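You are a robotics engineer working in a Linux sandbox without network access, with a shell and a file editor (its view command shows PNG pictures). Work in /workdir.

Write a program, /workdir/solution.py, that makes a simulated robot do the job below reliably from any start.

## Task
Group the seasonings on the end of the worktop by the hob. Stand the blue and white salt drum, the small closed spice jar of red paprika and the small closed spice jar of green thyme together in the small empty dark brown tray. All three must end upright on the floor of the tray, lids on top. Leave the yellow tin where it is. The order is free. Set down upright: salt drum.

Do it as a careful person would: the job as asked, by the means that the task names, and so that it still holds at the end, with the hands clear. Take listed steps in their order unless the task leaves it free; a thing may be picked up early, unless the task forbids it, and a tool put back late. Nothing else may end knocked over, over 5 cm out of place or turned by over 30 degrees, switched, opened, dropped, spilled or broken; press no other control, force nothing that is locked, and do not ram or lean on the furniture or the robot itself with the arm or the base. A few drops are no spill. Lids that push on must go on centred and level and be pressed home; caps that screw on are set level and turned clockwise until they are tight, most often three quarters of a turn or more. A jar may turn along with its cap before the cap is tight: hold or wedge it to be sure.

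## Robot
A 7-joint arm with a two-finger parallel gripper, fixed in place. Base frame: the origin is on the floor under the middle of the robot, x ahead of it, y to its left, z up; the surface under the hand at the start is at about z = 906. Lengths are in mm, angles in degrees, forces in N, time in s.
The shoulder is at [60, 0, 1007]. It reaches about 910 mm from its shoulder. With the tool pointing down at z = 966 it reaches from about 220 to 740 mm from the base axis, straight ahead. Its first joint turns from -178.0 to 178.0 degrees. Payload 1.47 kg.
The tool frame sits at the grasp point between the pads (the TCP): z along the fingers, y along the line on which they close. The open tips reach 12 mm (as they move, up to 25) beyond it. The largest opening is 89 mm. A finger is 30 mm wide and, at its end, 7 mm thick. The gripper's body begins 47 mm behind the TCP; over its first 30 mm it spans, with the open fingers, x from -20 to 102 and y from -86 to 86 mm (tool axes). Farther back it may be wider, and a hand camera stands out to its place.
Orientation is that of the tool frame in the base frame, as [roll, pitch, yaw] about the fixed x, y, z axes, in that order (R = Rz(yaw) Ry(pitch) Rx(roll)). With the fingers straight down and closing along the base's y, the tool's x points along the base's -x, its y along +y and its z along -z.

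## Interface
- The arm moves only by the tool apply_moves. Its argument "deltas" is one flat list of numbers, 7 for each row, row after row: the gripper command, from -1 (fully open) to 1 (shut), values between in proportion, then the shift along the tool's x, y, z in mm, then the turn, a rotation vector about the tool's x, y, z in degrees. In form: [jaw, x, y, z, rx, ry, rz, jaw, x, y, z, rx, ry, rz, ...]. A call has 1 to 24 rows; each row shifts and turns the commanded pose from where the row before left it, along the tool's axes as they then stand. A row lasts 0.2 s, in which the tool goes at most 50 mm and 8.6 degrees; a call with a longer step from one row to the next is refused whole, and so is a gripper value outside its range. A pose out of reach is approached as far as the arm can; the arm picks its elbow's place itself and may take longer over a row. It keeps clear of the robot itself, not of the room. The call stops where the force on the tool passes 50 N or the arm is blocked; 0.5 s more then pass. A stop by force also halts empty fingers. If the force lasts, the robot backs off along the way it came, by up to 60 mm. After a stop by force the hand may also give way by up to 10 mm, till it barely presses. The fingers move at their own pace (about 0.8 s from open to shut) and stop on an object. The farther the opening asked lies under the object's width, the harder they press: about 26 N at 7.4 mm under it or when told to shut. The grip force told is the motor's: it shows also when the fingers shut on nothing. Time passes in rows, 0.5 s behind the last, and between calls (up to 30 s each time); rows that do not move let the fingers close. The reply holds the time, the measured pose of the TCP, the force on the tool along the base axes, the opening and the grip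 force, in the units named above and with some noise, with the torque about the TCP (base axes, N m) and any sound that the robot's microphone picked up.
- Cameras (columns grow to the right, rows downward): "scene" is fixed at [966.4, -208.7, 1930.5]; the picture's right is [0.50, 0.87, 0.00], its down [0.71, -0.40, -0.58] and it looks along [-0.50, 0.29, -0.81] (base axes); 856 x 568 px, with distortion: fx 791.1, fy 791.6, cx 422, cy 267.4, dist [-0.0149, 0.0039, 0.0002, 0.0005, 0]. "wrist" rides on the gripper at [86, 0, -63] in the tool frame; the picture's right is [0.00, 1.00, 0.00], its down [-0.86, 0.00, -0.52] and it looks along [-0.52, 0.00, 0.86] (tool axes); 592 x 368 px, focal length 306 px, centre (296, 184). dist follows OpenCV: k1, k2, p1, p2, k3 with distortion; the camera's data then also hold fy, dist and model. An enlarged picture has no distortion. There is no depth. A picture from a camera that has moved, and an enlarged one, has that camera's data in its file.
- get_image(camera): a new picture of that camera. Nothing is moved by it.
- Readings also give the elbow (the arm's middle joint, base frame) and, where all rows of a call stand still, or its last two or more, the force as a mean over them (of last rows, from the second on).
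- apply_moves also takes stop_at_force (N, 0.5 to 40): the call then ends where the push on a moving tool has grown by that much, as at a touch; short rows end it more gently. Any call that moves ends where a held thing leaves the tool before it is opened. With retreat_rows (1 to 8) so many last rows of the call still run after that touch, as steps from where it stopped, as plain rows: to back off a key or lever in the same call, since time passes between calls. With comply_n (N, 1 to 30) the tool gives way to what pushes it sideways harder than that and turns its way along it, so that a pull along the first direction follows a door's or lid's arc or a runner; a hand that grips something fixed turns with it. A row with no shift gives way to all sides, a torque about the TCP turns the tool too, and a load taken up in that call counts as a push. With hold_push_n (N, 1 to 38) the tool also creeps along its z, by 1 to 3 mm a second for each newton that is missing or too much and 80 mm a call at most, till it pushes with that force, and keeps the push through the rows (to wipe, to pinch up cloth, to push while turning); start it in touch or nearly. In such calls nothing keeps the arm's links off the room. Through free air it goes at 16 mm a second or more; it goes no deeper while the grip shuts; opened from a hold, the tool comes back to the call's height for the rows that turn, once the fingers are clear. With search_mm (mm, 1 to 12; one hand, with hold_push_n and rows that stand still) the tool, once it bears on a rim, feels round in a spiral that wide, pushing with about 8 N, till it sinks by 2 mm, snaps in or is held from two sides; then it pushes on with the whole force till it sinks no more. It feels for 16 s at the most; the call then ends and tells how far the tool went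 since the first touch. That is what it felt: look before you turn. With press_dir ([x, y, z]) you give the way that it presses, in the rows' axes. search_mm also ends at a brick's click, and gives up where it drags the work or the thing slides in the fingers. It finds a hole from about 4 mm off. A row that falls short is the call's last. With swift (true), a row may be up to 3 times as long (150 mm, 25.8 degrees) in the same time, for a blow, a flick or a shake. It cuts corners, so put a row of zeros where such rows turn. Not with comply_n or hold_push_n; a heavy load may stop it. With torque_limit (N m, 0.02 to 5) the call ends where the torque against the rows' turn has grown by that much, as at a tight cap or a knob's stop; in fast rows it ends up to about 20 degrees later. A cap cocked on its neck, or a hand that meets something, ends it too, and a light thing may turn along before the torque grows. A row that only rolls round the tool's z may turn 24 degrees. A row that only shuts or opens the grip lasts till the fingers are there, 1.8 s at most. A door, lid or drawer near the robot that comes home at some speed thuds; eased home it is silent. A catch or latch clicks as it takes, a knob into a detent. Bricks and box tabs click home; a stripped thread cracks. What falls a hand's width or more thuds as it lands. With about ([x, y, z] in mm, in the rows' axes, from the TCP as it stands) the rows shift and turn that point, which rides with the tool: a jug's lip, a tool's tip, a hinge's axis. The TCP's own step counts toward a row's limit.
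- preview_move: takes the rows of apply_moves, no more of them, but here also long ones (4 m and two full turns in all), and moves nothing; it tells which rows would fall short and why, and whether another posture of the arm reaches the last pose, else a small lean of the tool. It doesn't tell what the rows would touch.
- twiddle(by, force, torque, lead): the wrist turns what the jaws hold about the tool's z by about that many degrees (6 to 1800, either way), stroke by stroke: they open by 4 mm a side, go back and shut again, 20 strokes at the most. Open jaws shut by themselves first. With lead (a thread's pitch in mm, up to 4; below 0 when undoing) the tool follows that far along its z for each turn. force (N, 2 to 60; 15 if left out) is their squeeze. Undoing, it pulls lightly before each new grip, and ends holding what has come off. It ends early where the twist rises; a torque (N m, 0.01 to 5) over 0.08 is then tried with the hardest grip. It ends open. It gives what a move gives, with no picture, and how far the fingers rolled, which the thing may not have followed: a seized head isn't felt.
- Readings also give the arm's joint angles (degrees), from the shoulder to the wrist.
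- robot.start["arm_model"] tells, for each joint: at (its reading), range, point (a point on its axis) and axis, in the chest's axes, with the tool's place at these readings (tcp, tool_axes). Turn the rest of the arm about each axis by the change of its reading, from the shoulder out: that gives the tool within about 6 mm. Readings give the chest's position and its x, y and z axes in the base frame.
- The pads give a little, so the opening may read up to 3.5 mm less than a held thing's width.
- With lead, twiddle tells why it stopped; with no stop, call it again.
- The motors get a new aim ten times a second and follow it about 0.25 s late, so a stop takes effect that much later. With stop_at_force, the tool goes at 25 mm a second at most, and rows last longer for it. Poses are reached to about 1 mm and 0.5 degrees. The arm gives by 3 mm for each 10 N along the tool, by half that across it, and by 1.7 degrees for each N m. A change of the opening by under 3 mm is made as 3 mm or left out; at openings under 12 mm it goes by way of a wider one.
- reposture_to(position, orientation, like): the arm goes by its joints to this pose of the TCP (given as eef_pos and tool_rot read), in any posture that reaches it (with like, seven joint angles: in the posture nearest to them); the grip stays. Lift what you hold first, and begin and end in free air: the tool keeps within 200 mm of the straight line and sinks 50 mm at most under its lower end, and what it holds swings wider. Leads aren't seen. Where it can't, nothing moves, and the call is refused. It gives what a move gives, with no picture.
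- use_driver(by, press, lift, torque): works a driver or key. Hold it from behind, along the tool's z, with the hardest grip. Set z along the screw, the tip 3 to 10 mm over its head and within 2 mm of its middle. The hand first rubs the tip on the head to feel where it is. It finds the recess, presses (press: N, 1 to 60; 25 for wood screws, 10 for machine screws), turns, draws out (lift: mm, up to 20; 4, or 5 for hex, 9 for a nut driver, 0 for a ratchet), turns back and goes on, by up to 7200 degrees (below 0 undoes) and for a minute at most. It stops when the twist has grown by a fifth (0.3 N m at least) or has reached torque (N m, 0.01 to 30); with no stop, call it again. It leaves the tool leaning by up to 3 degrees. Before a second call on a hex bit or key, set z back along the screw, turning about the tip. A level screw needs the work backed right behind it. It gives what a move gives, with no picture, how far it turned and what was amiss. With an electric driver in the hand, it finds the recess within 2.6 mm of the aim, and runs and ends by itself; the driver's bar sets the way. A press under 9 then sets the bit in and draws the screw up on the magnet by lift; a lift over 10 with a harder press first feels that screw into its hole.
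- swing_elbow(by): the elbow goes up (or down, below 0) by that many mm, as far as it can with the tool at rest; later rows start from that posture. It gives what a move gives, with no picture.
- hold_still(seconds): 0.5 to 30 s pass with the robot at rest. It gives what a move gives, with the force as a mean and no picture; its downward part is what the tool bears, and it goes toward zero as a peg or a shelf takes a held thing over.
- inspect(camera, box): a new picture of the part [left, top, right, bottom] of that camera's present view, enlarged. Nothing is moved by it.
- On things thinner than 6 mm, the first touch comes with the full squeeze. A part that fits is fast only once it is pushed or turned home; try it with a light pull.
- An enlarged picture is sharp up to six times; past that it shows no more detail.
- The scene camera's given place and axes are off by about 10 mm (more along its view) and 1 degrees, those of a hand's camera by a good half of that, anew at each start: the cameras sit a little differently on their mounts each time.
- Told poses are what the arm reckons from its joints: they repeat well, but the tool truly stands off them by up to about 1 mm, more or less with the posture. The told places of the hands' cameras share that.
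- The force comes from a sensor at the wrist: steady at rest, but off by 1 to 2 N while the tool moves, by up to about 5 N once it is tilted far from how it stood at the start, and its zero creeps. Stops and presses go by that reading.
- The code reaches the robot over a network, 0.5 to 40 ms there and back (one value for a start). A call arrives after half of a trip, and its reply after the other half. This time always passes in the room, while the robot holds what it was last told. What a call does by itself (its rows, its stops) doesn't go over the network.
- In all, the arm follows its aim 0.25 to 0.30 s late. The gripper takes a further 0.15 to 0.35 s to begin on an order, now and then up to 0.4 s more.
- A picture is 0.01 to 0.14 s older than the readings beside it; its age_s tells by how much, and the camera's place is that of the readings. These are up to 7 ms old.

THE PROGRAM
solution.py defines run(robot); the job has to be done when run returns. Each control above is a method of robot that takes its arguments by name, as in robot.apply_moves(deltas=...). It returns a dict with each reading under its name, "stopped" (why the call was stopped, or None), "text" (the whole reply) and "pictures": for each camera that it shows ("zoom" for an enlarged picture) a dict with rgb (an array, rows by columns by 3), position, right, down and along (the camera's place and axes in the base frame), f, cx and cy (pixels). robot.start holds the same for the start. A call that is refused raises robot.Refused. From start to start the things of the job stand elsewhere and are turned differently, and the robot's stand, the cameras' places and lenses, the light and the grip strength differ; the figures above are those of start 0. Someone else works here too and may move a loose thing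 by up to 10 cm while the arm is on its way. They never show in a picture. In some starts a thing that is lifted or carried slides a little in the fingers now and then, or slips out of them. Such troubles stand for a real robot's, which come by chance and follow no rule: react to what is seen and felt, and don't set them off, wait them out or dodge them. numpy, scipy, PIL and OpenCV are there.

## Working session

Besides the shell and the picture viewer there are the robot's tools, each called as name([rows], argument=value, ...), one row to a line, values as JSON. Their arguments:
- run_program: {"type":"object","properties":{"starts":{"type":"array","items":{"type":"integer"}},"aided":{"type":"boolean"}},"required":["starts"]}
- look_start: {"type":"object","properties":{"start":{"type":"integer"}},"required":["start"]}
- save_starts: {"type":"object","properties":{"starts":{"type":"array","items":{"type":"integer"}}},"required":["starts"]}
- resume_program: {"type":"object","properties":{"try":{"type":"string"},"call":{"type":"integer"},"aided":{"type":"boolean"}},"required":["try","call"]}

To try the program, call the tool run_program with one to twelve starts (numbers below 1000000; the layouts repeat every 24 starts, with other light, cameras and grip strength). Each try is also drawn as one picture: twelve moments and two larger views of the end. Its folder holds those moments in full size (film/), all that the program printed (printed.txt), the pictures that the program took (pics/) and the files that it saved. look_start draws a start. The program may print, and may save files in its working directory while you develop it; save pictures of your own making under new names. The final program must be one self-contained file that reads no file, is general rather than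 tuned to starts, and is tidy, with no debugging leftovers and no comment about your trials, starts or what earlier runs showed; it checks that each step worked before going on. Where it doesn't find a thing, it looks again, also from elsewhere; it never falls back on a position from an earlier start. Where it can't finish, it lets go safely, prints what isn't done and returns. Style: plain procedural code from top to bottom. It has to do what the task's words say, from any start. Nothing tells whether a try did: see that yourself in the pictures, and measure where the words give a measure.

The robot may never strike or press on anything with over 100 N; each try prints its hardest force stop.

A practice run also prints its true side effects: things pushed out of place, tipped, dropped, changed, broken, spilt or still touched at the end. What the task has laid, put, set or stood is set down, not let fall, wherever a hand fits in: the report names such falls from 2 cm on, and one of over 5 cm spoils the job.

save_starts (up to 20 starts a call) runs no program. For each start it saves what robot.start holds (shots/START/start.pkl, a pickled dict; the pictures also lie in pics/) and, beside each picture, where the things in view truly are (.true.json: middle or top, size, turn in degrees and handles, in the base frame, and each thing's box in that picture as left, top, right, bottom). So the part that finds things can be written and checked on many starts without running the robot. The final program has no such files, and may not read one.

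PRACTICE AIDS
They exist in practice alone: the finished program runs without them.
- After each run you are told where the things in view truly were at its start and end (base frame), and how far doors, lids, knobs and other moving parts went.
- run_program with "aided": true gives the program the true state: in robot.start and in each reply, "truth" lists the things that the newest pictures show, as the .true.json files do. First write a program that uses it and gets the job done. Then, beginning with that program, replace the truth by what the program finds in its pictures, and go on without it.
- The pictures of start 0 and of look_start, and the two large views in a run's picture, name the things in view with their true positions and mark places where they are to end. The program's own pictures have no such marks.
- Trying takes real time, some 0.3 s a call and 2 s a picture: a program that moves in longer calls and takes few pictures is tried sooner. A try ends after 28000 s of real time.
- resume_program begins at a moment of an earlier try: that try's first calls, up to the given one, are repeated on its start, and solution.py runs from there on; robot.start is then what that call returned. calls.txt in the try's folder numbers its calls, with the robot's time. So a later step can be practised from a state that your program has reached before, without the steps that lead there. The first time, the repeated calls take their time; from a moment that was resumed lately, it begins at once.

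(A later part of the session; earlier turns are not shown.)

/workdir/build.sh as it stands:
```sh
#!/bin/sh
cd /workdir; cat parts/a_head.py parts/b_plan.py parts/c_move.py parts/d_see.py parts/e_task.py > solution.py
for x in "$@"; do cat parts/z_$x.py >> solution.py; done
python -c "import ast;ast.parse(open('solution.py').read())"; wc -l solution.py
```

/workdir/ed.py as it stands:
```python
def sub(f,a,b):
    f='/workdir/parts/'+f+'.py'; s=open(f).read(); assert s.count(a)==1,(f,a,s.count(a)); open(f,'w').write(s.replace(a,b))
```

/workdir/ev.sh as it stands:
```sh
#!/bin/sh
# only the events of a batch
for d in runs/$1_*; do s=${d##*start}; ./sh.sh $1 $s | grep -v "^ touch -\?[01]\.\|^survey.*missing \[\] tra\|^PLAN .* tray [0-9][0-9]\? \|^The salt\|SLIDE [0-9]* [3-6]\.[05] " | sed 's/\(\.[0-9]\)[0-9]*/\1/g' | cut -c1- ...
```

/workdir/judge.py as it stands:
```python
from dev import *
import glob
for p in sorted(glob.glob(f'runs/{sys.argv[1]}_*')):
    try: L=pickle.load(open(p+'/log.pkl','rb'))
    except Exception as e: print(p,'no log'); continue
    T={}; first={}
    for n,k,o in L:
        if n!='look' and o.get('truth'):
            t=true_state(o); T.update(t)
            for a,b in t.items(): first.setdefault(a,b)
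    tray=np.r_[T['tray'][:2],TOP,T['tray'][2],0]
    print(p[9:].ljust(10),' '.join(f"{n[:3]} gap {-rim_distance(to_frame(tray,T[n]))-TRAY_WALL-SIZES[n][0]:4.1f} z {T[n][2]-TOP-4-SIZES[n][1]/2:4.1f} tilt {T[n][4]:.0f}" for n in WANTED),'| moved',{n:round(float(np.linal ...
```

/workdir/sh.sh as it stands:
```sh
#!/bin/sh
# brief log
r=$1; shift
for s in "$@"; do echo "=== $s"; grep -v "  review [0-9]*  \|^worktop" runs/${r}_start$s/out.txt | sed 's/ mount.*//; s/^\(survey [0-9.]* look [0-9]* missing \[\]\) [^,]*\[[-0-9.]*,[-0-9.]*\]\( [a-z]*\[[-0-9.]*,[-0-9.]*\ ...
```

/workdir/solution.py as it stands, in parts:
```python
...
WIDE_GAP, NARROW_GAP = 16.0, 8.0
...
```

run_program(starts=[199,192,177,174,183,200,201,202,203,204,207,225], aided=true)

```text
start 199: the program ran to its end; ended at 190 s after 112 calls; force stops 0; side effects: none; picture: runs/020_start199/film.png
truly, at the start (base frame, mm): blue salt drum middle [317.0, 600.0, 962.0], turned 75.0 degrees; condiment tray top [153.0, 440.0, 904.0], turned -125.0 degrees; paprika spice jar middle [301.0, 516.0, 947.0], turned 91.0 degrees; thyme spice jar middle [80.0, 676.0, 947.0], turned -90.0 degrees; condiment tray middle [153.0, 440.0, 912.0], turned -125.0 degrees; yellow chicory tin middle [280.0, 726.0, 975.0], turned -50.0 degrees; candle drawer middle [205.0, 456.0, 779.0], slid to 0.0 (shut 0.0, open 384.0); back right ring knob middle [-15.0, 515.0, 922.0], turned to 0.0 degrees (shut 0.0, open 160.0)
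truly, at the end (base frame, mm): blue salt drum middle [170.0, 427.0, 966.0], turned 9.0 degrees; condiment tray top [153.0, 440.0, 904.0], turned -125.0 degrees; paprika spice jar middle [104.0, 444.0, 951.0], turned 87.0 degrees; thyme spice jar middle [132.0, 483.0, 951.0], turned -111.0 degrees; condiment tray middle [153.0, 440.0, 912.0], turned -125.0 degrees; back right ring knob middle [-15.0, 515.0, 922.0], turned to 0.0 degrees (shut 0.0, open 160.0); front left ring knob middle [-15.0, 435.0, 922.0], turned to 0.0 degrees (shut 0.0, open 160.0); back left ring knob middle [-15.0, 595.0, 922.0], turned to 0.0 degrees (shut 0.0, open 160.0); moka pot top middle [-138.0, 405.0, 1068.0], turned 0.0 degrees; front right ring knob middle [-15.0, 355.0, 922.0], turned to 0.0 degrees (shut 0.0, open 160.0); hob spark button middle [-15.0, 672.0, 907.0], slid to -0.0 (shut 0.0, open 2.0); moka pot boiler middle [-160.0, 405.0, 980.0], turned 0.0 degrees; yellow chicory tin middle [280.0, 726.0, 975.0], turned -50.0 degrees; white coarse salt tub middle [75.0, 780.0, 931.0], turned 100.0 degrees; candle drawer middle [205.0, 456.0, 779.0], slid to 0.0 (shut 0.0, open 384.0)
truly, parts that move: candle drawer slides from 0 (shut) to 384 (open) mm: 0 at the start, 0 to 0 on the way, 0 at the end; back right ring knob turns from 0 (shut) to 160 (open) degrees: 0 at the start, 0 to 0 on the way, 0 at the end; front left ring knob turns from 0 (shut) to 160 (open) degrees: 0 at the start, 0 to 0 on the way, 0 at the end; front right ring knob turns from 0 (shut) to 160 (open) degrees: 0 at the start, 0 to 0 on the way, 0 at the end; back left ring knob turns from 0 (shut) to 160 (open) degrees: 0 at the start, 0 to 0 on the way, 0 at the end; hob spark button slides from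 0 (shut) to 2 (open) mm: -0 at the start, -0 to -0 on the way, -0 at the end

start 192: the program ran to its end; ended at 186 s after 110 calls; force stops 0; side effects: none; picture: runs/020_start192/film.png
truly, at the start (base frame, mm): blue salt drum middle [612.0, 47.0, 962.0], turned 165.0 degrees; condiment tray top [476.0, 141.0, 904.0], turned -154.0 degrees; paprika spice jar middle [544.0, -37.0, 947.0], turned -45.0 degrees; thyme spice jar middle [631.0, 203.0, 947.0], turned -50.0 degrees; condiment tray middle [476.0, 141.0, 912.0], turned -154.0 degrees
truly, at the end (base frame, mm): blue salt drum middle [489.0, 120.0, 966.0], turned 165.0 degrees; thyme spice jar middle [480.0, 189.0, 951.0], turned -50.0 degrees; yellow chicory tin middle [766.0, 139.0, 975.0], turned -95.0 degrees; condiment tray middle [476.0, 141.0, 912.0], turned -154.0 degrees; knotted bread bag middle [986.0, 117.0, 900.0], turned -45.0 degrees
truly, parts that move: front right ring knob turns from 0 (shut) to 160 (open) degrees: 0 at the start, 0 to 0 on the way, 0 at the end; front left ring knob turns from 0 (shut) to 160 (open) degrees: 0 at the start, 0 to 0 on the way, 0 at the end; moka pot lid turns from 0 (shut) to 100 (open) degrees: -0 at the start, -0 to -0 on the way, -0 at the end; back right ring knob turns from 0 (shut) to 160 (open) degrees: 0 at the start, 0 to 0 on the way, 0 at the end; back left ring knob turns from 0 (shut) to 160 (open) degrees: 0 at the start, 0 to 0 on the way, 0 at the end; hob spark button slides from 0 (shut) to 2 (open) mm: -0 at the start, -0 to -0 on the way, -0 at the end

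start 177: the program ran to its end; ended at 575 s after 311 calls; force stops 0; side effects: none; picture: runs/020_start177/film.png
truly, at the start (base frame, mm): blue salt drum middle [672.0, 170.0, 962.0], turned -85.0 degrees; condiment tray top [408.0, 111.0, 904.0], turned -47.0 degrees; paprika spice jar middle [565.0, 64.0, 947.0], turned -137.0 degrees; thyme spice jar middle [554.0, 441.0, 947.0], turned -135.0 degrees; moka pot lid middle [209.0, 435.0, 1122.0], turned to -0.0 degrees (shut 0.0, open 100.0); moka pot top middle [224.0, 419.0, 1068.0], turned -45.0 degrees; moka pot boiler middle [209.0, 435.0, 980.0], turned -45.0 degrees; front left ring knob middle [332.0, 354.0, 922.0], turned to 0.0 degrees (shut 0.0, open 160.0); front right ring knob middle [276.0, 297.0, 922.0], turned to 0.0 degrees (shut 0.0, open 160.0); back right ring knob middle [389.0, 410.0, 922.0], turned to 0.0 degrees (shut 0.0, open 160.0); back left ring knob middle [445.0, 467.0, 922.0], turned to 0.0 degrees (shut 0.0, open 160.0); condiment tray middle [408.0, 111.0, 912.0], turned -47.0 degrees; hob spark button middle [500.0, 521.0, 907.0], slid to -0.0 (shut 0.0, open 2.0)
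truly, at the end (base frame, mm): blue salt drum middle [428.0, 132.0, 966.0], turned -74.0 degrees; condiment tray top [408.0, 111.0, 904.0], turned -47.0 degrees; paprika spice jar middle [396.0, 67.0, 951.0], turned -138.0 degrees; thyme spice jar middle [363.0, 102.0, 951.0], turned -125.0 degrees; condiment tray middle [408.0, 111.0, 912.0], turned -47.0 degrees; yellow chicory tin middle [731.0, 335.0, 975.0], turned -95.0 degrees; front right ring knob middle [276.0, 297.0, 922.0], turned to 0.0 degrees (shut 0.0, open 160.0); front left ring knob middle [332.0, 354.0, 922.0], turned to 0.0 degrees (shut 0.0, open 160.0); back right ring knob middle [389.0, 410.0, 922.0], turned to 0.0 degrees (shut 0.0, open 160.0)
truly, parts that move: moka pot lid turns from 0 (shut) to 100 (open) degrees: -0 at the start, -0 to -0 on the way, -0 at the end; front left ring knob turns from 0 (shut) to 160 (open) degrees: 0 at the start, 0 to 0 on the way, 0 at the end; front right ring knob turns from 0 (shut) to 160 (open) degrees: 0 at the start, 0 to 0 on the way, 0 at the end; back right ring knob turns from 0 (shut) to 160 (open) degrees: 0 at the start, 0 to 0 on the way, 0 at the end; back left ring knob turns from 0 (shut) to 160 (open) degrees: 0 at the start, 0 to 0 on the way, 0 at the end; hob spark button slides from 0 (shut) to 2 (open) mm: -0 at the start, -0 to -0 on the way, -0 at the end; candle drawer slides from 0 (shut) to 384 (open) mm: 0 at the start, 0 to 0 on the way, 0 at the end

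start 174: the program ran to its end; ended at 217 s after 121 calls; force stops 0; side effects: none; picture: runs/020_start174/film.png
truly, at the start (base frame, mm): blue salt drum middle [330.0, -738.0, 962.0], turned 174.0 degrees; condiment tray top [445.0, -357.0, 904.0], turned -168.0 degrees; paprika spice jar middle [466.0, -230.0, 947.0], turned 27.0 degrees; thyme spice jar middle [501.0, -528.0, 947.0], turned 96.0 degrees; condiment tray middle [445.0, -357.0, 912.0], turned -168.0 degrees; front right ring knob middle [615.0, -255.0, 922.0], turned to 0.0 degrees (shut 0.0, open 160.0); front left ring knob middle [615.0, -335.0, 922.0], turned to 0.0 degrees (shut 0.0, open 160.0); moka pot lid middle [760.0, -305.0, 1122.0], turned to -0.0 degrees (shut 0.0, open 100.0); moka pot top middle [738.0, -305.0, 1068.0], turned -180.0 degrees
truly, at the end (base frame, mm): blue salt drum middle [452.0, -381.0, 966.0], turned 154.0 degrees; condiment tray top [445.0, -357.0, 904.0], turned -168.0 degrees; paprika spice jar middle [461.0, -311.0, 951.0], turned 29.0 degrees; thyme spice jar middle [414.0, -324.0, 951.0], turned 99.0 degrees; condiment tray middle [445.0, -357.0, 912.0], turned -168.0 degrees
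truly, parts that move: front right ring knob turns from 0 (shut) to 160 (open) degrees: 0 at the start, 0 to 0 on the way, 0 at the end; front left ring knob turns from 0 (shut) to 160 (open) degrees: 0 at the start, 0 to 0 on the way, 0 at the end; moka pot lid turns from 0 (shut) to 100 (open) degrees: -0 at the start, -0 to -0 on the way, -0 at the end; back right ring knob turns from 0 (shut) to 160 (open) degrees: 0 at the start, 0 to 0 on the way, 0 at the end; back left ring knob turns from 0 (shut) to 160 (open) degrees: 0 at the start, 0 to 0 on the way, 0 at the end; hob spark button slides from 0 (shut) to 2 (open) mm: -0 at the start, -0 to -0 on the way, -0 at the end; candle drawer slides from 0 (shut) to 384 (open) mm: 0 at the start, 0 to 0 on the way, 0 at the end

start 183: the program ran to its end; ended at 205 s after 114 calls; force stops 0; side effects: none; picture: runs/020_start183/film.png
truly, at the start (base frame, mm): blue salt drum middle [699.0, 285.0, 962.0], turned -130.0 degrees; condiment tray top [479.0, 59.0, 904.0], turned 27.0 degrees; paprika spice jar middle [596.0, -50.0, 947.0], turned 9.0 degrees; thyme spice jar middle [554.0, 236.0, 947.0], turned 133.0 degrees; moka pot lid middle [279.0, 364.0, 1122.0], turned to -0.0 degrees (shut 0.0, open 100.0); moka pot top middle [295.0, 348.0, 1068.0], turned -45.0 degrees; front right ring knob middle [346.0, 226.0, 922.0], turned to 0.0 degrees (shut 0.0, open 160.0); moka pot boiler middle [279.0, 364.0, 980.0], turned -45.0 degrees; front left ring knob middle [403.0, 283.0, 922.0], turned to 0.0 degrees (shut 0.0, open 160.0); condiment tray middle [479.0, 59.0, 912.0], turned 27.0 degrees; back right ring knob middle [460.0, 340.0, 922.0], turned to 0.0 degrees (shut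 0.0, open 160.0); back left ring knob middle [516.0, 396.0, 922.0], turned to 0.0 degrees (shut 0.0, open 160.0)
truly, at the end (base frame, mm): blue salt drum middle [466.0, 81.0, 966.0], turned -165.0 degrees; paprika spice jar middle [475.0, 11.0, 951.0], turned 9.0 degrees; thyme spice jar middle [517.0, 35.0, 951.0], turned 134.0 degrees; condiment tray middle [479.0, 59.0, 912.0], turned 27.0 degrees; yellow chicory tin middle [757.0, 148.0, 975.0], turned -95.0 degrees; front right ring knob middle [346.0, 226.0, 922.0], turned to 0.0 degrees (shut 0.0, open 160.0); front left ring knob middle [403.0, 283.0, 922.0], turned to 0.0 degrees (shut 0.0, open 160.0); back right ring knob middle [460.0, 340.0, 922.0], turned to 0.0 degrees (shut 0.0, open 160.0); moka pot lid middle [279.0, 364.0, 1122.0], turned to -0.0 degrees (shut 0.0, open 100.0)
truly, parts that move: moka pot lid turns from 0 (shut) to 100 (open) degrees: -0 at the start, -0 to -0 on the way, -0 at the end; front right ring knob turns from 0 (shut) to 160 (open) degrees: 0 at the start, 0 to 0 on the way, 0 at the end; front left ring knob turns from 0 (shut) to 160 (open) degrees: 0 at the start, 0 to 0 on the way, 0 at the end; back right ring knob turns from 0 (shut) to 160 (open) degrees: 0 at the start, 0 to 0 on the way, 0 at the end; back left ring knob turns from 0 (shut) to 160 (open) degrees: 0 at the start, 0 to 0 on the way, 0 at the end; hob spark button slides from 0 (shut) to 2 (open) mm: -0 at the start, -0 to -0 on the way, -0 at the end; candle drawer slides from 0 (shut) to 384 (open) mm: 0 at the start, 0 to 0 on the way, 0 at the end

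start 200: the program ran to its end; ended at 201 s after 118 calls; force stops 0; side effects: none; picture: runs/020_start200/film.png
truly, at the start (base frame, mm): blue salt drum middle [645.0, 120.0, 962.0], turned 63.0 degrees; condiment tray top [423.0, 182.0, 904.0], turned -45.0 degrees; paprika spice jar middle [474.0, 86.0, 947.0], turned 135.0 degrees; thyme spice jar middle [522.0, 338.0, 947.0], turned -135.0 degrees; moka pot lid middle [279.0, 435.0, 1122.0], turned to -0.0 degrees (shut 0.0, open 100.0); moka pot top middle [295.0, 419.0, 1068.0], turned -45.0 degrees; moka pot boiler middle [279.0, 435.0, 980.0], turned -45.0 degrees; front right ring knob middle [346.0, 297.0, 922.0], turned to 0.0 degrees (shut 0.0, open 160.0); front left ring knob middle [403.0, 354.0, 922.0], turned to 0.0 degrees (shut 0.0, open 160.0); back right ring knob middle [460.0, 410.0, 922.0], turned to 0.0 degrees (shut 0.0, open 160.0); back left ring knob middle [516.0, 467.0, 922.0], turned to 0.0 degrees (shut 0.0, open 160.0); condiment tray middle [423.0, 182.0, 912.0], turned -45.0 degrees; hob spark button middle [571.0, 521.0, 907.0], slid to -0.0 (shut 0.0, open 2.0)
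truly, at the end (base frame, mm): blue salt drum middle [440.0, 199.0, 966.0], turned 13.0 degrees; condiment tray top [423.0, 182.0, 904.0], turned -45.0 degrees; paprika spice jar middle [410.0, 137.0, 951.0], turned 135.0 degrees; thyme spice jar middle [377.0, 171.0, 951.0], turned -135.0 degrees; moka pot top middle [295.0, 419.0, 1068.0], turned -45.0 degrees; condiment tray middle [423.0, 182.0, 912.0], turned -45.0 degrees; front right ring knob middle [346.0, 297.0, 922.0], turned to 0.0 degrees (shut 0.0, open 160.0); front left ring knob middle [403.0, 354.0, 922.0], turned to 0.0 degrees (shut 0.0, open 160.0); yellow chicory tin middle [699.0, 232.0, 975.0], turned -95.0 degrees; back right ring knob middle [460.0, 410.0, 922.0], turned to 0.0 degrees (shut 0.0, open 160.0); moka pot boiler middle [279.0, 435.0, 980.0], turned -45.0 degrees; back left ring knob middle [516.0, 467.0, 922.0], turned to 0.0 degrees (shut 0.0, open 160.0)
truly, parts that move: moka pot lid turns from 0 (shut) to 100 (open) degrees: -0 at the start, -0 to -0 on the way, -0 at the end; front right ring knob turns from 0 (shut) to 160 (open) degrees: 0 at the start, 0 to 0 on the way, 0 at the end; front left ring knob turns from 0 (shut) to 160 (open) degrees: 0 at the start, 0 to 0 on the way, 0 at the end; back right ring knob turns from 0 (shut) to 160 (open) degrees: 0 at the start, 0 to 0 on the way, 0 at the end; back left ring knob turns from 0 (shut) to 160 (open) degrees: 0 at the start, 0 to 0 on the way, 0 at the end; hob spark button slides from 0 (shut) to 2 (open) mm: -0 at the start, -0 to -0 on the way, -0 at the end; candle drawer slides from 0 (shut) to 384 (open) mm: 0 at the start, 0 to 0 on the way, 0 at the end

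start 201: the program ran to its end; ended at 331 s after 175 calls; force stops 0; side effects: none; picture: runs/020_start201/film.png
truly, at the start (base frame, mm): blue salt drum middle [672.0, 171.0, 962.0], turned -85.0 degrees; condiment tray top [408.0, 111.0, 904.0], turned -47.0 degrees; paprika spice jar middle [565.0, 64.0, 947.0], turned -137.0 degrees; thyme spice jar middle [554.0, 441.0, 947.0], turned -135.0 degrees; condiment tray middle [408.0, 111.0, 912.0], turned -47.0 degrees; front left ring knob middle [332.0, 354.0, 922.0], turned to 0.0 degrees (shut 0.0, open 160.0); back right ring knob middle [389.0, 410.0, 922.0], turned to 0.0 degrees (shut 0.0, open 160.0); candle drawer middle [503.0, 213.0, 779.0], slid to 0.0 (shut 0.0, open 384.0)
truly, at the end (base frame, mm): blue salt drum middle [427.0, 128.0, 966.0], turned -85.0 degrees; condiment tray top [408.0, 111.0, 904.0], turned -47.0 degrees; paprika spice jar middle [395.0, 67.0, 951.0], turned -136.0 degrees; thyme spice jar middle [362.0, 104.0, 951.0], turned 161.0 degrees; condiment tray middle [408.0, 111.0, 912.0], turned -47.0 degrees; yellow chicory tin middle [731.0, 335.0, 975.0], turned -95.0 degrees; front right ring knob middle [276.0, 297.0, 922.0], turned to 0.0 degrees (shut 0.0, open 160.0); front left ring knob middle [332.0, 354.0, 922.0], turned to 0.0 degrees (shut 0.0, open 160.0); back right ring knob middle [389.0, 410.0, 922.0], turned to 0.0 degrees (shut 0.0, open 160.0); moka pot lid middle [209.0, 435.0, 1122.0], turned to -0.0 degrees (shut 0.0, open 100.0)
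truly, parts that move: front left ring knob turns from 0 (shut) to 160 (open) degrees: 0 at the start, 0 to 0 on the way, 0 at the end; back right ring knob turns from 0 (shut) to 160 (open) degrees: 0 at the start, 0 to 0 on the way, 0 at the end; candle drawer slides from 0 (shut) to 384 (open) mm: 0 at the start, 0 to 0 on the way, 0 at the end; back left ring knob turns from 0 (shut) to 160 (open) degrees: 0 at the start, 0 to 0 on the way, 0 at the end; front right ring knob turns from 0 (shut) to 160 (open) degrees: 0 at the start, 0 to 0 on the way, 0 at the end; hob spark button slides from 0 (shut) to 2 (open) mm: -0 at the start, -0 to -0 on the way, -0 at the end; moka pot lid turns from 0 (shut) to 100 (open) degrees: -0 at the start, -0 to -0 on the way, -0 at the end

start 202: the program ran to its end; ended at 191 s after 113 calls; force stops 0; side effects: none; picture: runs/020_start202/film.png
truly, at the start (base frame, mm): blue salt drum middle [652.0, 146.0, 962.0], turned -140.0 degrees; condiment tray top [446.0, 169.0, 904.0], turned 28.0 degrees; paprika spice jar middle [550.0, 84.0, 947.0], turned -135.0 degrees; thyme spice jar middle [557.0, 373.0, 947.0], turned -135.0 degrees; condiment tray middle [446.0, 169.0, 912.0], turned 28.0 degrees; front right ring knob middle [311.0, 262.0, 922.0], turned to 0.0 degrees (shut 0.0, open 160.0); front left ring knob middle [368.0, 318.0, 922.0], turned to 0.0 degrees (shut 0.0, open 160.0); moka pot lid middle [244.0, 400.0, 1122.0], turned to -0.0 degrees (shut 0.0, open 100.0); moka pot top middle [260.0, 384.0, 1068.0], turned -45.0 degrees; back right ring knob middle [424.0, 375.0, 922.0], turned to 0.0 degrees (shut 0.0, open 160.0); moka pot boiler middle [244.0, 400.0, 980.0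], turned -45.0 degrees
truly, at the end (base frame, mm): blue salt drum middle [456.0, 149.0, 966.0], turned -141.0 degrees; paprika spice jar middle [405.0, 195.0, 951.0], turned -140.0 degrees; thyme spice jar middle [447.0, 217.0, 951.0], turned -134.0 degrees; yellow chicory tin middle [734.0, 267.0, 975.0], turned -95.0 degrees; condiment tray middle [446.0, 169.0, 912.0], turned 28.0 degrees; knotted bread bag middle [951.0, 152.0, 900.0], turned -45.0 degrees
truly, parts that move: front right ring knob turns from 0 (shut) to 160 (open) degrees: 0 at the start, 0 to 0 on the way, 0 at the end; front left ring knob turns from 0 (shut) to 160 (open) degrees: 0 at the start, 0 to 0 on the way, 0 at the end; moka pot lid turns from 0 (shut) to 100 (open) degrees: -0 at the start, -0 to -0 on the way, -0 at the end; back right ring knob turns from 0 (shut) to 160 (open) degrees: 0 at the start, 0 to 0 on the way, 0 at the end; back left ring knob turns from 0 (shut) to 160 (open) degrees: 0 at the start, 0 to 0 on the way, 0 at the end; candle drawer slides from 0 (shut) to 384 (open) mm: 0 at the start, 0 to 0 on the way, 0 at the end; hob spark button slides from 0 (shut) to 2 (open) mm: -0 at the start, -0 to -0 on the way, -0 at the end

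start 203: the program ran to its end; ended at 200 s after 109 calls; force stops 0; side effects: none; picture: runs/020_start203/film.png
truly, at the start (base frame, mm): blue salt drum middle [665.0, 146.0, 962.0], turned -25.0 degrees; condiment tray top [479.0, 242.0, 904.0], turned 134.0 degrees; paprika spice jar middle [498.0, 61.0, 947.0], turned 151.0 degrees; thyme spice jar middle [576.0, 201.0, 947.0], turned 50.0 degrees; moka pot lid middle [279.0, 435.0, 1122.0], turned to -0.0 degrees (shut 0.0, open 100.0); front right ring knob middle [346.0, 297.0, 922.0], turned to 0.0 degrees (shut 0.0, open 160.0); moka pot top middle [295.0, 419.0, 1068.0], turned -45.0 degrees; condiment tray middle [479.0, 242.0, 912.0], turned 134.0 degrees; front left ring knob middle [403.0, 354.0, 922.0], turned to 0.0 degrees (shut 0.0, open 160.0); moka pot boiler middle [279.0, 435.0, 980.0], turned -45.0 degrees; back right ring knob middle [460.0, 410.0, 922.0], turned to 0.0 degrees (shut 0.0, open 160.0)
truly, at the end (base frame, mm): blue salt drum middle [499.0, 258.0, 966.0], turned -34.0 degrees; condiment tray top [479.0, 242.0, 904.0], turned 134.0 degrees; paprika spice jar middle [435.0, 230.0, 951.0], turned 156.0 degrees; thyme spice jar middle [469.0, 197.0, 951.0], turned 55.0 degrees; moka pot lid middle [279.0, 435.0, 1122.0], turned to -0.0 degrees (shut 0.0, open 100.0); moka pot top middle [295.0, 419.0, 1068.0], turned -45.0 degrees; condiment tray middle [479.0, 242.0, 912.0], turned 134.0 degrees; front right ring knob middle [346.0, 297.0, 922.0], turned to 0.0 degrees (shut 0.0, open 160.0); front left ring knob middle [403.0, 354.0, 922.0], turned to 0.0 degrees (shut 0.0, open 160.0); back right ring knob middle [460.0, 410.0, 922.0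], turned to 0.0 degrees (shut 0.0, open 160.0); moka pot boiler middle [279.0, 435.0, 980.0], turned -45.0 degrees; back left ring knob middle [516.0, 467.0, 922.0], turned to 0.0 degrees (shut 0.0, open 160.0); yellow chicory tin middle [766.0, 209.0, 975.0], turned -95.0 degrees
truly, parts that move: moka pot lid turns from 0 (shut) to 100 (open) degrees: -0 at the start, -0 to -0 on the way, -0 at the end; front right ring knob turns from 0 (shut) to 160 (open) degrees: 0 at the start, 0 to 0 on the way, 0 at the end; front left ring knob turns from 0 (shut) to 160 (open) degrees: 0 at the start, 0 to 0 on the way, 0 at the end; back right ring knob turns from 0 (shut) to 160 (open) degrees: 0 at the start, 0 to 0 on the way, 0 at the end; back left ring knob turns from 0 (shut) to 160 (open) degrees: 0 at the start, 0 to 0 on the way, 0 at the end; hob spark button slides from 0 (shut) to 2 (open) mm: -0 at the start, -0 to -0 on the way, -0 at the end; candle drawer slides from 0 (shut) to 384 (open) mm: 0 at the start, 0 to 0 on the way, 0 at the end

start 204: the program ran to its end; ended at 215 s after 113 calls; force stops 0; side effects: none; picture: runs/020_start204/film.png
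truly, at the start (base frame, mm): blue salt drum middle [608.0, 119.0, 962.0], turned -157.0 degrees; condiment tray top [412.0, 182.0, 904.0], turned -120.0 degrees; paprika spice jar middle [512.0, 96.0, 947.0], turned -135.0 degrees; thyme spice jar middle [546.0, 419.0, 947.0], turned -43.0 degrees; condiment tray middle [412.0, 182.0, 912.0], turned -120.0 degrees; front right ring knob middle [346.0, 297.0, 922.0], turned to 0.0 degrees (shut 0.0, open 160.0)
truly, at the end (base frame, mm): blue salt drum middle [433.0, 170.0, 966.0], turned -157.0 degrees; condiment tray top [412.0, 182.0, 904.0], turned -120.0 degrees; paprika spice jar middle [364.0, 182.0, 951.0], turned -135.0 degrees; thyme spice jar middle [389.0, 223.0, 951.0], turned -99.0 degrees; moka pot lid middle [279.0, 435.0, 1122.0], turned to -0.0 degrees (shut 0.0, open 100.0); moka pot top middle [295.0, 419.0, 1068.0], turned -45.0 degrees; condiment tray middle [412.0, 182.0, 912.0], turned -120.0 degrees; front right ring knob middle [346.0, 297.0, 922.0], turned to 0.0 degrees (shut 0.0, open 160.0); front left ring knob middle [403.0, 354.0, 922.0], turned to 0.0 degrees (shut 0.0, open 160.0); yellow chicory tin middle [696.0, 280.0, 975.0], turned -95.0 degrees; back right ring knob middle [460.0, 410.0, 922.0], turned to 0.0 degrees (shut 0.0, open 160.0); moka pot boiler middle [279.0, 435.0, 980.0], turned -45.0 degrees; back left ring knob middle [516.0, 467.0, 922.0], turned to 0.0 degrees (shut 0.0, open 160.0)
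truly, parts that move: front right ring knob turns from 0 (shut) to 160 (open) degrees: 0 at the start, 0 to 0 on the way, 0 at the end; moka pot lid turns from 0 (shut) to 100 (open) degrees: -0 at the start, -0 to -0 on the way, -0 at the end; front left ring knob turns from 0 (shut) to 160 (open) degrees: 0 at the start, 0 to 0 on the way, 0 at the end; back left ring knob turns from 0 (shut) to 160 (open) degrees: 0 at the start, 0 to 0 on the way, 0 at the end; hob spark button slides from 0 (shut) to 2 (open) mm: -0 at the start, -0 to -0 on the way, -0 at the end; back right ring knob turns from 0 (shut) to 160 (open) degrees: 0 at the start, 0 to 0 on the way, 0 at the end; candle drawer slides from 0 (shut) to 384 (open) mm: 0 at the start, 0 to 0 on the way, 0 at the end

start 207: the program ran to its end; ended at 220 s after 118 calls; force stops 0; side effects: none; picture: runs/020_start207/film.png
truly, at the start (base frame, mm): blue salt drum middle [699.0, 285.0, 962.0], turned -130.0 degrees; condiment tray top [479.0, 59.0, 904.0], turned 27.0 degrees; paprika spice jar middle [596.0, -50.0, 947.0], turned 9.0 degrees; thyme spice jar middle [554.0, 235.0, 947.0], turned 133.0 degrees; moka pot lid middle [279.0, 364.0, 1122.0], turned to -0.0 degrees (shut 0.0, open 100.0); moka pot top middle [295.0, 348.0, 1068.0], turned -45.0 degrees; moka pot boiler middle [279.0, 364.0, 980.0], turned -45.0 degrees; front left ring knob middle [403.0, 283.0, 922.0], turned to 0.0 degrees (shut 0.0, open 160.0); front right ring knob middle [346.0, 226.0, 922.0], turned to 0.0 degrees (shut 0.0, open 160.0); back right ring knob middle [460.0, 339.0, 922.0], turned to 0.0 degrees (shut 0.0, open 160.0); back left ring knob middle [516.0, 396.0, 922.0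], turned to 0.0 degrees (shut 0.0, open 160.0); hob spark button middle [571.0, 450.0, 907.0], slid to -0.0 (shut 0.0, open 2.0); condiment tray middle [479.0, 59.0, 912.0], turned 27.0 degrees
truly, at the end (base frame, mm): blue salt drum middle [465.0, 81.0, 966.0], turned -96.0 degrees; paprika spice jar middle [476.0, 11.0, 951.0], turned 9.0 degrees; thyme spice jar middle [518.0, 34.0, 951.0], turned 133.0 degrees; condiment tray middle [479.0, 59.0, 912.0], turned 27.0 degrees; yellow chicory tin middle [757.0, 148.0, 975.0], turned -95.0 degrees; front right ring knob middle [346.0, 226.0, 922.0], turned to 0.0 degrees (shut 0.0, open 160.0); front left ring knob middle [403.0, 283.0, 922.0], turned to 0.0 degrees (shut 0.0, open 160.0); back right ring knob middle [460.0, 339.0, 922.0], turned to 0.0 degrees (shut 0.0, open 160.0); moka pot lid middle [279.0, 364.0, 1122.0], turned to -0.0 degrees (shut 0.0, open 100.0)
truly, parts that move: moka pot lid turns from 0 (shut) to 100 (open) degrees: -0 at the start, -0 to -0 on the way, -0 at the end; front left ring knob turns from 0 (shut) to 160 (open) degrees: 0 at the start, 0 to 0 on the way, 0 at the end; front right ring knob turns from 0 (shut) to 160 (open) degrees: 0 at the start, 0 to 0 on the way, 0 at the end; back right ring knob turns from 0 (shut) to 160 (open) degrees: 0 at the start, 0 to 0 on the way, 0 at the end; back left ring knob turns from 0 (shut) to 160 (open) degrees: 0 at the start, 0 to 0 on the way, 0 at the end; hob spark button slides from 0 (shut) to 2 (open) mm: -0 at the start, -0 to -0 on the way, -0 at the end; candle drawer slides from 0 (shut) to 384 (open) mm: 0 at the start, 0 to 0 on the way, 0 at the end

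start 225: the program ran to its end; ended at 187 s after 117 calls; force stops 0; side effects: none; picture: runs/020_start225/film.png
truly, at the start (base frame, mm): blue salt drum middle [672.0, 171.0, 962.0], turned -85.0 degrees; condiment tray top [408.0, 111.0, 904.0], turned -47.0 degrees; paprika spice jar middle [565.0, 64.0, 947.0], turned -137.0 degrees; thyme spice jar middle [554.0, 441.0, 947.0], turned -135.0 degrees; front right ring knob middle [276.0, 297.0, 922.0], turned to 0.0 degrees (shut 0.0, open 160.0); condiment tray middle [408.0, 111.0, 912.0], turned -47.0 degrees; front left ring knob middle [332.0, 354.0, 922.0], turned to 0.0 degrees (shut 0.0, open 160.0); back right ring knob middle [389.0, 410.0, 922.0], turned to 0.0 degrees (shut 0.0, open 160.0); moka pot boiler middle [209.0, 435.0, 980.0], turned -45.0 degrees; back left ring knob middle [445.0, 467.0, 922.0], turned to 0.0 degrees (shut 0.0, open 160.0); yellow chicory tin middle [731.0, 335.0, 975.0], turned -95.0 degrees; hob spark button middle [500.0, 521.0, 907.0], slid to -0.0 (shut 0.0, open 2.0)
truly, at the end (base frame, mm): blue salt drum middle [426.0, 130.0, 966.0], turned -85.0 degrees; condiment tray top [408.0, 111.0, 904.0], turned -47.0 degrees; paprika spice jar middle [394.0, 67.0, 951.0], turned -137.0 degrees; thyme spice jar middle [364.0, 103.0, 951.0], turned -140.0 degrees; condiment tray middle [408.0, 111.0, 912.0], turned -47.0 degrees; front right ring knob middle [276.0, 297.0, 922.0], turned to 0.0 degrees (shut 0.0, open 160.0); yellow chicory tin middle [731.0, 335.0, 975.0], turned -95.0 degrees; front left ring knob middle [332.0, 354.0, 922.0], turned to 0.0 degrees (shut 0.0, open 160.0); back right ring knob middle [389.0, 410.0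, 922.0], turned to 0.0 degrees (shut 0.0, open 160.0); moka pot lid middle [209.0, 435.0, 1122.0], turned to -0.0 degrees (shut 0.0, open 100.0)
truly, parts that move: front right ring knob turns from 0 (shut) to 160 (open) degrees: 0 at the start, 0 to 0 on the way, 0 at the end; front left ring knob turns from 0 (shut) to 160 (open) degrees: 0 at the start, 0 to 0 on the way, 0 at the end; back right ring knob turns from 0 (shut) to 160 (open) degrees: 0 at the start, 0 to 0 on the way, 0 at the end; back left ring knob turns from 0 (shut) to 160 (open) degrees: 0 at the start, 0 to 0 on the way, 0 at the end; hob spark button slides from 0 (shut) to 2 (open) mm: -0 at the start, -0 to -0 on the way, -0 at the end; candle drawer slides from 0 (shut) to 384 (open) mm: 0 at the start, 0 to 0 on the way, 0 at the end; moka pot lid turns from 0 (shut) to 100 (open) degrees: -0 at the start, -0 to -0 on the way, -0 at the end
```

```bash
cd /workdir; python judge.py 020; ./ev.sh 020 170; ./sh.sh 020 177 | grep PLAN
```

```text
start174   pap gap  6.8 z -0.5 tilt 0 thy gap  8.5 z -0.5 tilt 0 sal gap 12.1 z -0.5 tilt 0 | moved {'tin': 0, 'tub': 0, 'tray': 0}
start177   pap gap  8.0 z -0.5 tilt 0 thy gap  7.9 z -0.5 tilt 0 sal gap  8.1 z -0.5 tilt 0 | moved {'tin': 0, 'tub': 0, 'tray': 0}
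start183   pap gap  6.6 z -0.5 tilt 0 thy gap  9.0 z -0.5 tilt 0 sal gap 11.5 z -0.5 tilt 0 | moved {'tin': 0, 'tub': 0, 'tray': 0}
start192   pap gap  9.7 z -0.5 tilt 0 thy gap  7.4 z -0.5 tilt 0 sal gap 12.4 z -0.5 tilt 0 | moved {'tin': 0, 'tub': 0, 'tray': 0}
start199   pap gap  7.2 z -0.5 tilt 0 thy gap  8.8 z -0.5 tilt 0 sal gap 15.6 z -0.5 tilt 0 | moved {'tin': 0, 'tub': 0, 'tray': 0}
start200   pap gap  9.4 z -0.5 tilt 0 thy gap  7.3 z -0.5 tilt 0 sal gap 13.0 z -0.5 tilt 0 | moved {'tin': 0, 'tub': 0, 'tray': 0}
start201   pap gap  8.7 z -0.5 tilt 0 thy gap  5.7 z -0.5 tilt 0 sal gap 11.5 z -0.5 tilt 0 | moved {'tin': 0, 'tub': 0, 'tray': 0}
start202   pap gap  8.0 z -0.5 tilt 0 thy gap  8.6 z -0.5 tilt 0 sal gap 14.6 z -0.5 tilt 0 | moved {'tin': 0, 'tub': 0, 'tray': 0}
start203   pap gap 10.1 z -0.5 tilt 0 thy gap  6.6 z -0.5 tilt 0 sal gap 11.5 z -0.5 tilt 0 | moved {'tin': 0, 'tub': 0, 'tray': 0}
start204   pap gap  8.0 z -0.5 tilt 0 thy gap  8.0 z -0.5 tilt 0 sal gap 12.8 z -0.5 tilt 0 | moved {'tin': 0, 'tub': 0, 'tray': 0}
start207   pap gap  7.5 z -0.5 tilt 0 thy gap  8.6 z -0.5 tilt 0 sal gap 11.0 z -0.5 tilt 0 | moved {'tin': 0, 'tub': 0, 'tray': 0}
start225   pap gap  9.4 z -0.5 tilt 0 thy gap  7.8 z -0.5 tilt 0 sal gap 10.9 z -0.5 tilt 0 | moved {'tin': 0, 'tub': 0, 'tray': 0}
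=== 174
END 216.5 166
=== 177
 SLIDE 8 35.0 35.6 [ 0. 0. 53. 0.] pap[1.1,2.2,0.1]
Letting go and looking again: the paprika has slipped in the fingers.
 SLIDE 17 27.5 36.0 [-0. 0. 45. 0.] pap[2.0,-1.4,-0.1]
Letting go and looking again: the paprika has slipped in the fingers.
 SLIDE 26 35.0 35.6 [-0. 0. 52. 0.] pap[-0.7,1.2,0.4]
Letting go and looking again: the paprika has slipped in the fingers.
 SLIDE 59 14.0 67.2 [-3. 0. 38. 3.] sal[-1.5,-2.8,-3.6,-9.1,8.0]
Letting go and looking again: the salt has slipped in the fingers.
 touch -2.0 [0.4, 0.0, -4.6] 67.2
 SLIDE 72 31.5 69.6 [-0. 0. 54. 0.] sal[0.9,0.4,2.4]
Letting go and looking again: the salt has slipped in the fingers.
 touch 2.6 [-0.2, -0.2, 0.5] 69.6
 review 78 MOVED tin[3.0,-0.7] tub[3.7,-0.4] sal[-0.2,-1.0] pap[0.8,2.0] thy[1.5,1.9] tra[1.5,2.4,-0.4] 0.2
 SLIDE 83 42.8 69.6 [ 0. 0. 65. 0.] sal[-8.7,-5.0,-0.1]
Letting go and looking again: the salt has slipped in the fingers.
 touch 2.5 [0.4, -0.6, -5.2] 69.2
END 575.0 415
=== 183
 touch 3.0 [0.0, -0.2, -4.6] 67.2
END 205.4 156
=== 192
 touch 2.3 [0.0, 0.1, -5.6] 69.2
END 186.3 151
=== 199
 touch 4.7 [0.0, -0.1, -5.2] 67.2
END 189.8 154
=== 200
 touch 2.3 [-0.2, 0.2, -4.7] 68.0
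END 200.8 161
=== 201
 SLIDE 19 38.5 35.5 [-10. 0. 45. 12.] thy[0.9,-1.0,1.7]
Letting go and looking again: the thyme has slipped in the fingers.
 SLIDE 28 29.5 39.8 [-8. 0. 36. 12.] thy[-0.7,0.3,-1.0]
Letting go and looking again: the thyme has slipped in the fingers.
END 330.8 239
=== 202
 touch 3.3 [0.1, -0.3, -5.2] 68.0
END 191.3 154
=== 203
 touch 6.5 [0.0, -0.3, -4.5] 67.6
END 200.2 149
=== 204
END 215.2 155
=== 207
END 219.5 160
=== 225
END 187.3 163
PLAN 25.8 paprika tray 7 [ 0. 0. 18. 0.] [ 566. 65. 965. -110. 0.] [ 396. 68. 969. -110. 0.] 0.7
PLAN 87.3 paprika tray 7 [ 0. 0. 18. 0.] [565. 64. 965. 150. 0.] [396. 68. 969. 150. 0.] 1.1
PLAN 146.7 paprika tray 7 [ 0. 0. 18. 0.] [564. 64. 965. -80. 0.] [396. 68. 969. -80. 0.] 0.7
PLAN 202.4 paprika tray 8 [ 0. 0. 18. 0.] [566. 64. 965. 120. 0.] [396. 68. 969. 120. 0.] 0.8
PLAN 247.5 thyme tray 18 [-2. 0. 7. 12.] [557. 441. 955. 110. 12.] [364. 102. 959. 120. 12.] 4.8
PLAN 300.5 salt tray 12 [-7. 0. 32. 12.] [673. 170. 995. 50. 12.] [428. 128. 999. 50. 12.] 0.5
PLAN 376.9 salt tray 6 [ 0. 0. 22. 0.] [538. 205. 985. 60. 0.] [428. 130. 989. 60. 0.] 0.2
PLAN 440.3 salt tray 6 [ 0. 0. 22. 0.] [538. 204. 985. 30. 0.] [428. 130. 989. 30. 0.] 0.2
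PLAN 449.3 salt tray 6 [ 0. 0. 22. 0.] [579. 140. 985. 30. 0.] [428. 130. 989. 30. 0.] 0.1
PLAN 505.0 salt tray 7 [ 0. 0. 22. 0.] [539. 142. 985. 30. 0.] [428. 130. 989. 30. 0.] 0.2
```

```bash
cd /workdir && python - <<'E'
from ed import sub
sub('e_task',"""    idle = 0
    for _ in range(12):""","""    idle = 0
    for _ in range(MOST_ROUNDS):""")
sub('a_head',"WIDE_GAP, NARROW_GAP = 16.0, 8.0\n","WIDE_GAP, NARROW_GAP = 16.0, 8.0\nMOST_ROUNDS = 24\n")
E
./build.sh; awk 'length>120{print FILENAME":"FNR": "$0}' parts/[a-e]_*.py | sed 's/parts\///'; python -m pyflakes solution.py 2>&1 | head; python - <<'E'
import ast,re
s=open('/workdir/solution.py').read(); t=ast.parse(s)
names=[n.name for n in t.body if isinstance(n,(ast.FunctionDef,ast.ClassDef))]+[x.id for n in t.body if isinstance(n,ast.Assign) for x in ast.walk(n.targets[0]) if isinstance(x,ast.Name)]
print([n for n in names if len(re.findall(r'\b'+n+r'\b',s))<2])
E
```

```text
1453 solution.py
a_head.py:75: MAST, MAST_RADIUS, MAST_BEARING = np.array([-108.0, 168.0]), 26.0, 100.0      # on the robot's stand; the arm's safe bearing
b_plan.py:4:     """Elbow, wrist and forearm direction for tool poses, with the elbow up, and a strain that is below 0 within reach."""
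b_plan.py:274:     for pitch, depth, aside in grid(np.r_[-52:-11:10, 0, 12:73:5], (40, 30, 25, 20, 16, 12), (0,) if upright else (0, 8)):
c_move.py:85:     move(robot, world, round_shoulder(np.clip(reach, 300, 380), min(angle, MAST_BEARING), TOP + 325, np.clip(spin, -140, 140)))
d_see.py:143:     upper = np.vstack([out * top + UP * (level - height / 2) for level in np.arange(height - 9, band + 8, -22)] or [out[:0]])
d_see.py:234:             points.append(out * np.r_[TRAY_HALF - 1.8, 0] + share * way * np.r_[TRAY_HALF - TRAY_CORNER, 0] + TRAY_HEIGHT * UP)
d_see.py:250:     shown = sample(open_pixels(view, in_front(view, name, pose, things)), np.vstack([pixels, [0, 0]])[:, None])[:-1, 0] > 0.99
d_see.py:285:         return {name: first[name] + step @ ways[name] for name, step in zip(first, steps)}, mount * MOUNT_SPREAD if calibrate else None
d_see.py:289:         return np.concatenate([0.5 * x] + [weight * dot(project(view, placed(now[name], local), mount) - pixels, normals)
d_see.py:469:     marks = np.array([mark_match(view, name, held_pose(world['pose'], slipped(grip, 0, swing)), things) for swing in SWINGS])
d_see.py:471:     feet = np.array([foot_match(view, name, held_pose(world['pose'], slipped(grip, *slip)), things) for slip in zip(slides, SWINGS)])
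e_task.py:33:     poses = grid(np.arange(60, 420, 60), (40, 120, 200, 280), (TOP + 250, TOP + 320), np.arange(-150, 151, 30), (0, 20, 40))
e_task.py:50:         news = np.minimum(news, np.where(shown_before, 0.7 * ramp(np.linalg.norm(rays - rays_before, axis=-1), 0, 0.6), 1))
e_task.py:226:             and all(thing_distance(other, at, foot) > radius - 3 for other, at in world['things'].items() if other != name))
python3.13: No module named pyflakes
['run']
```

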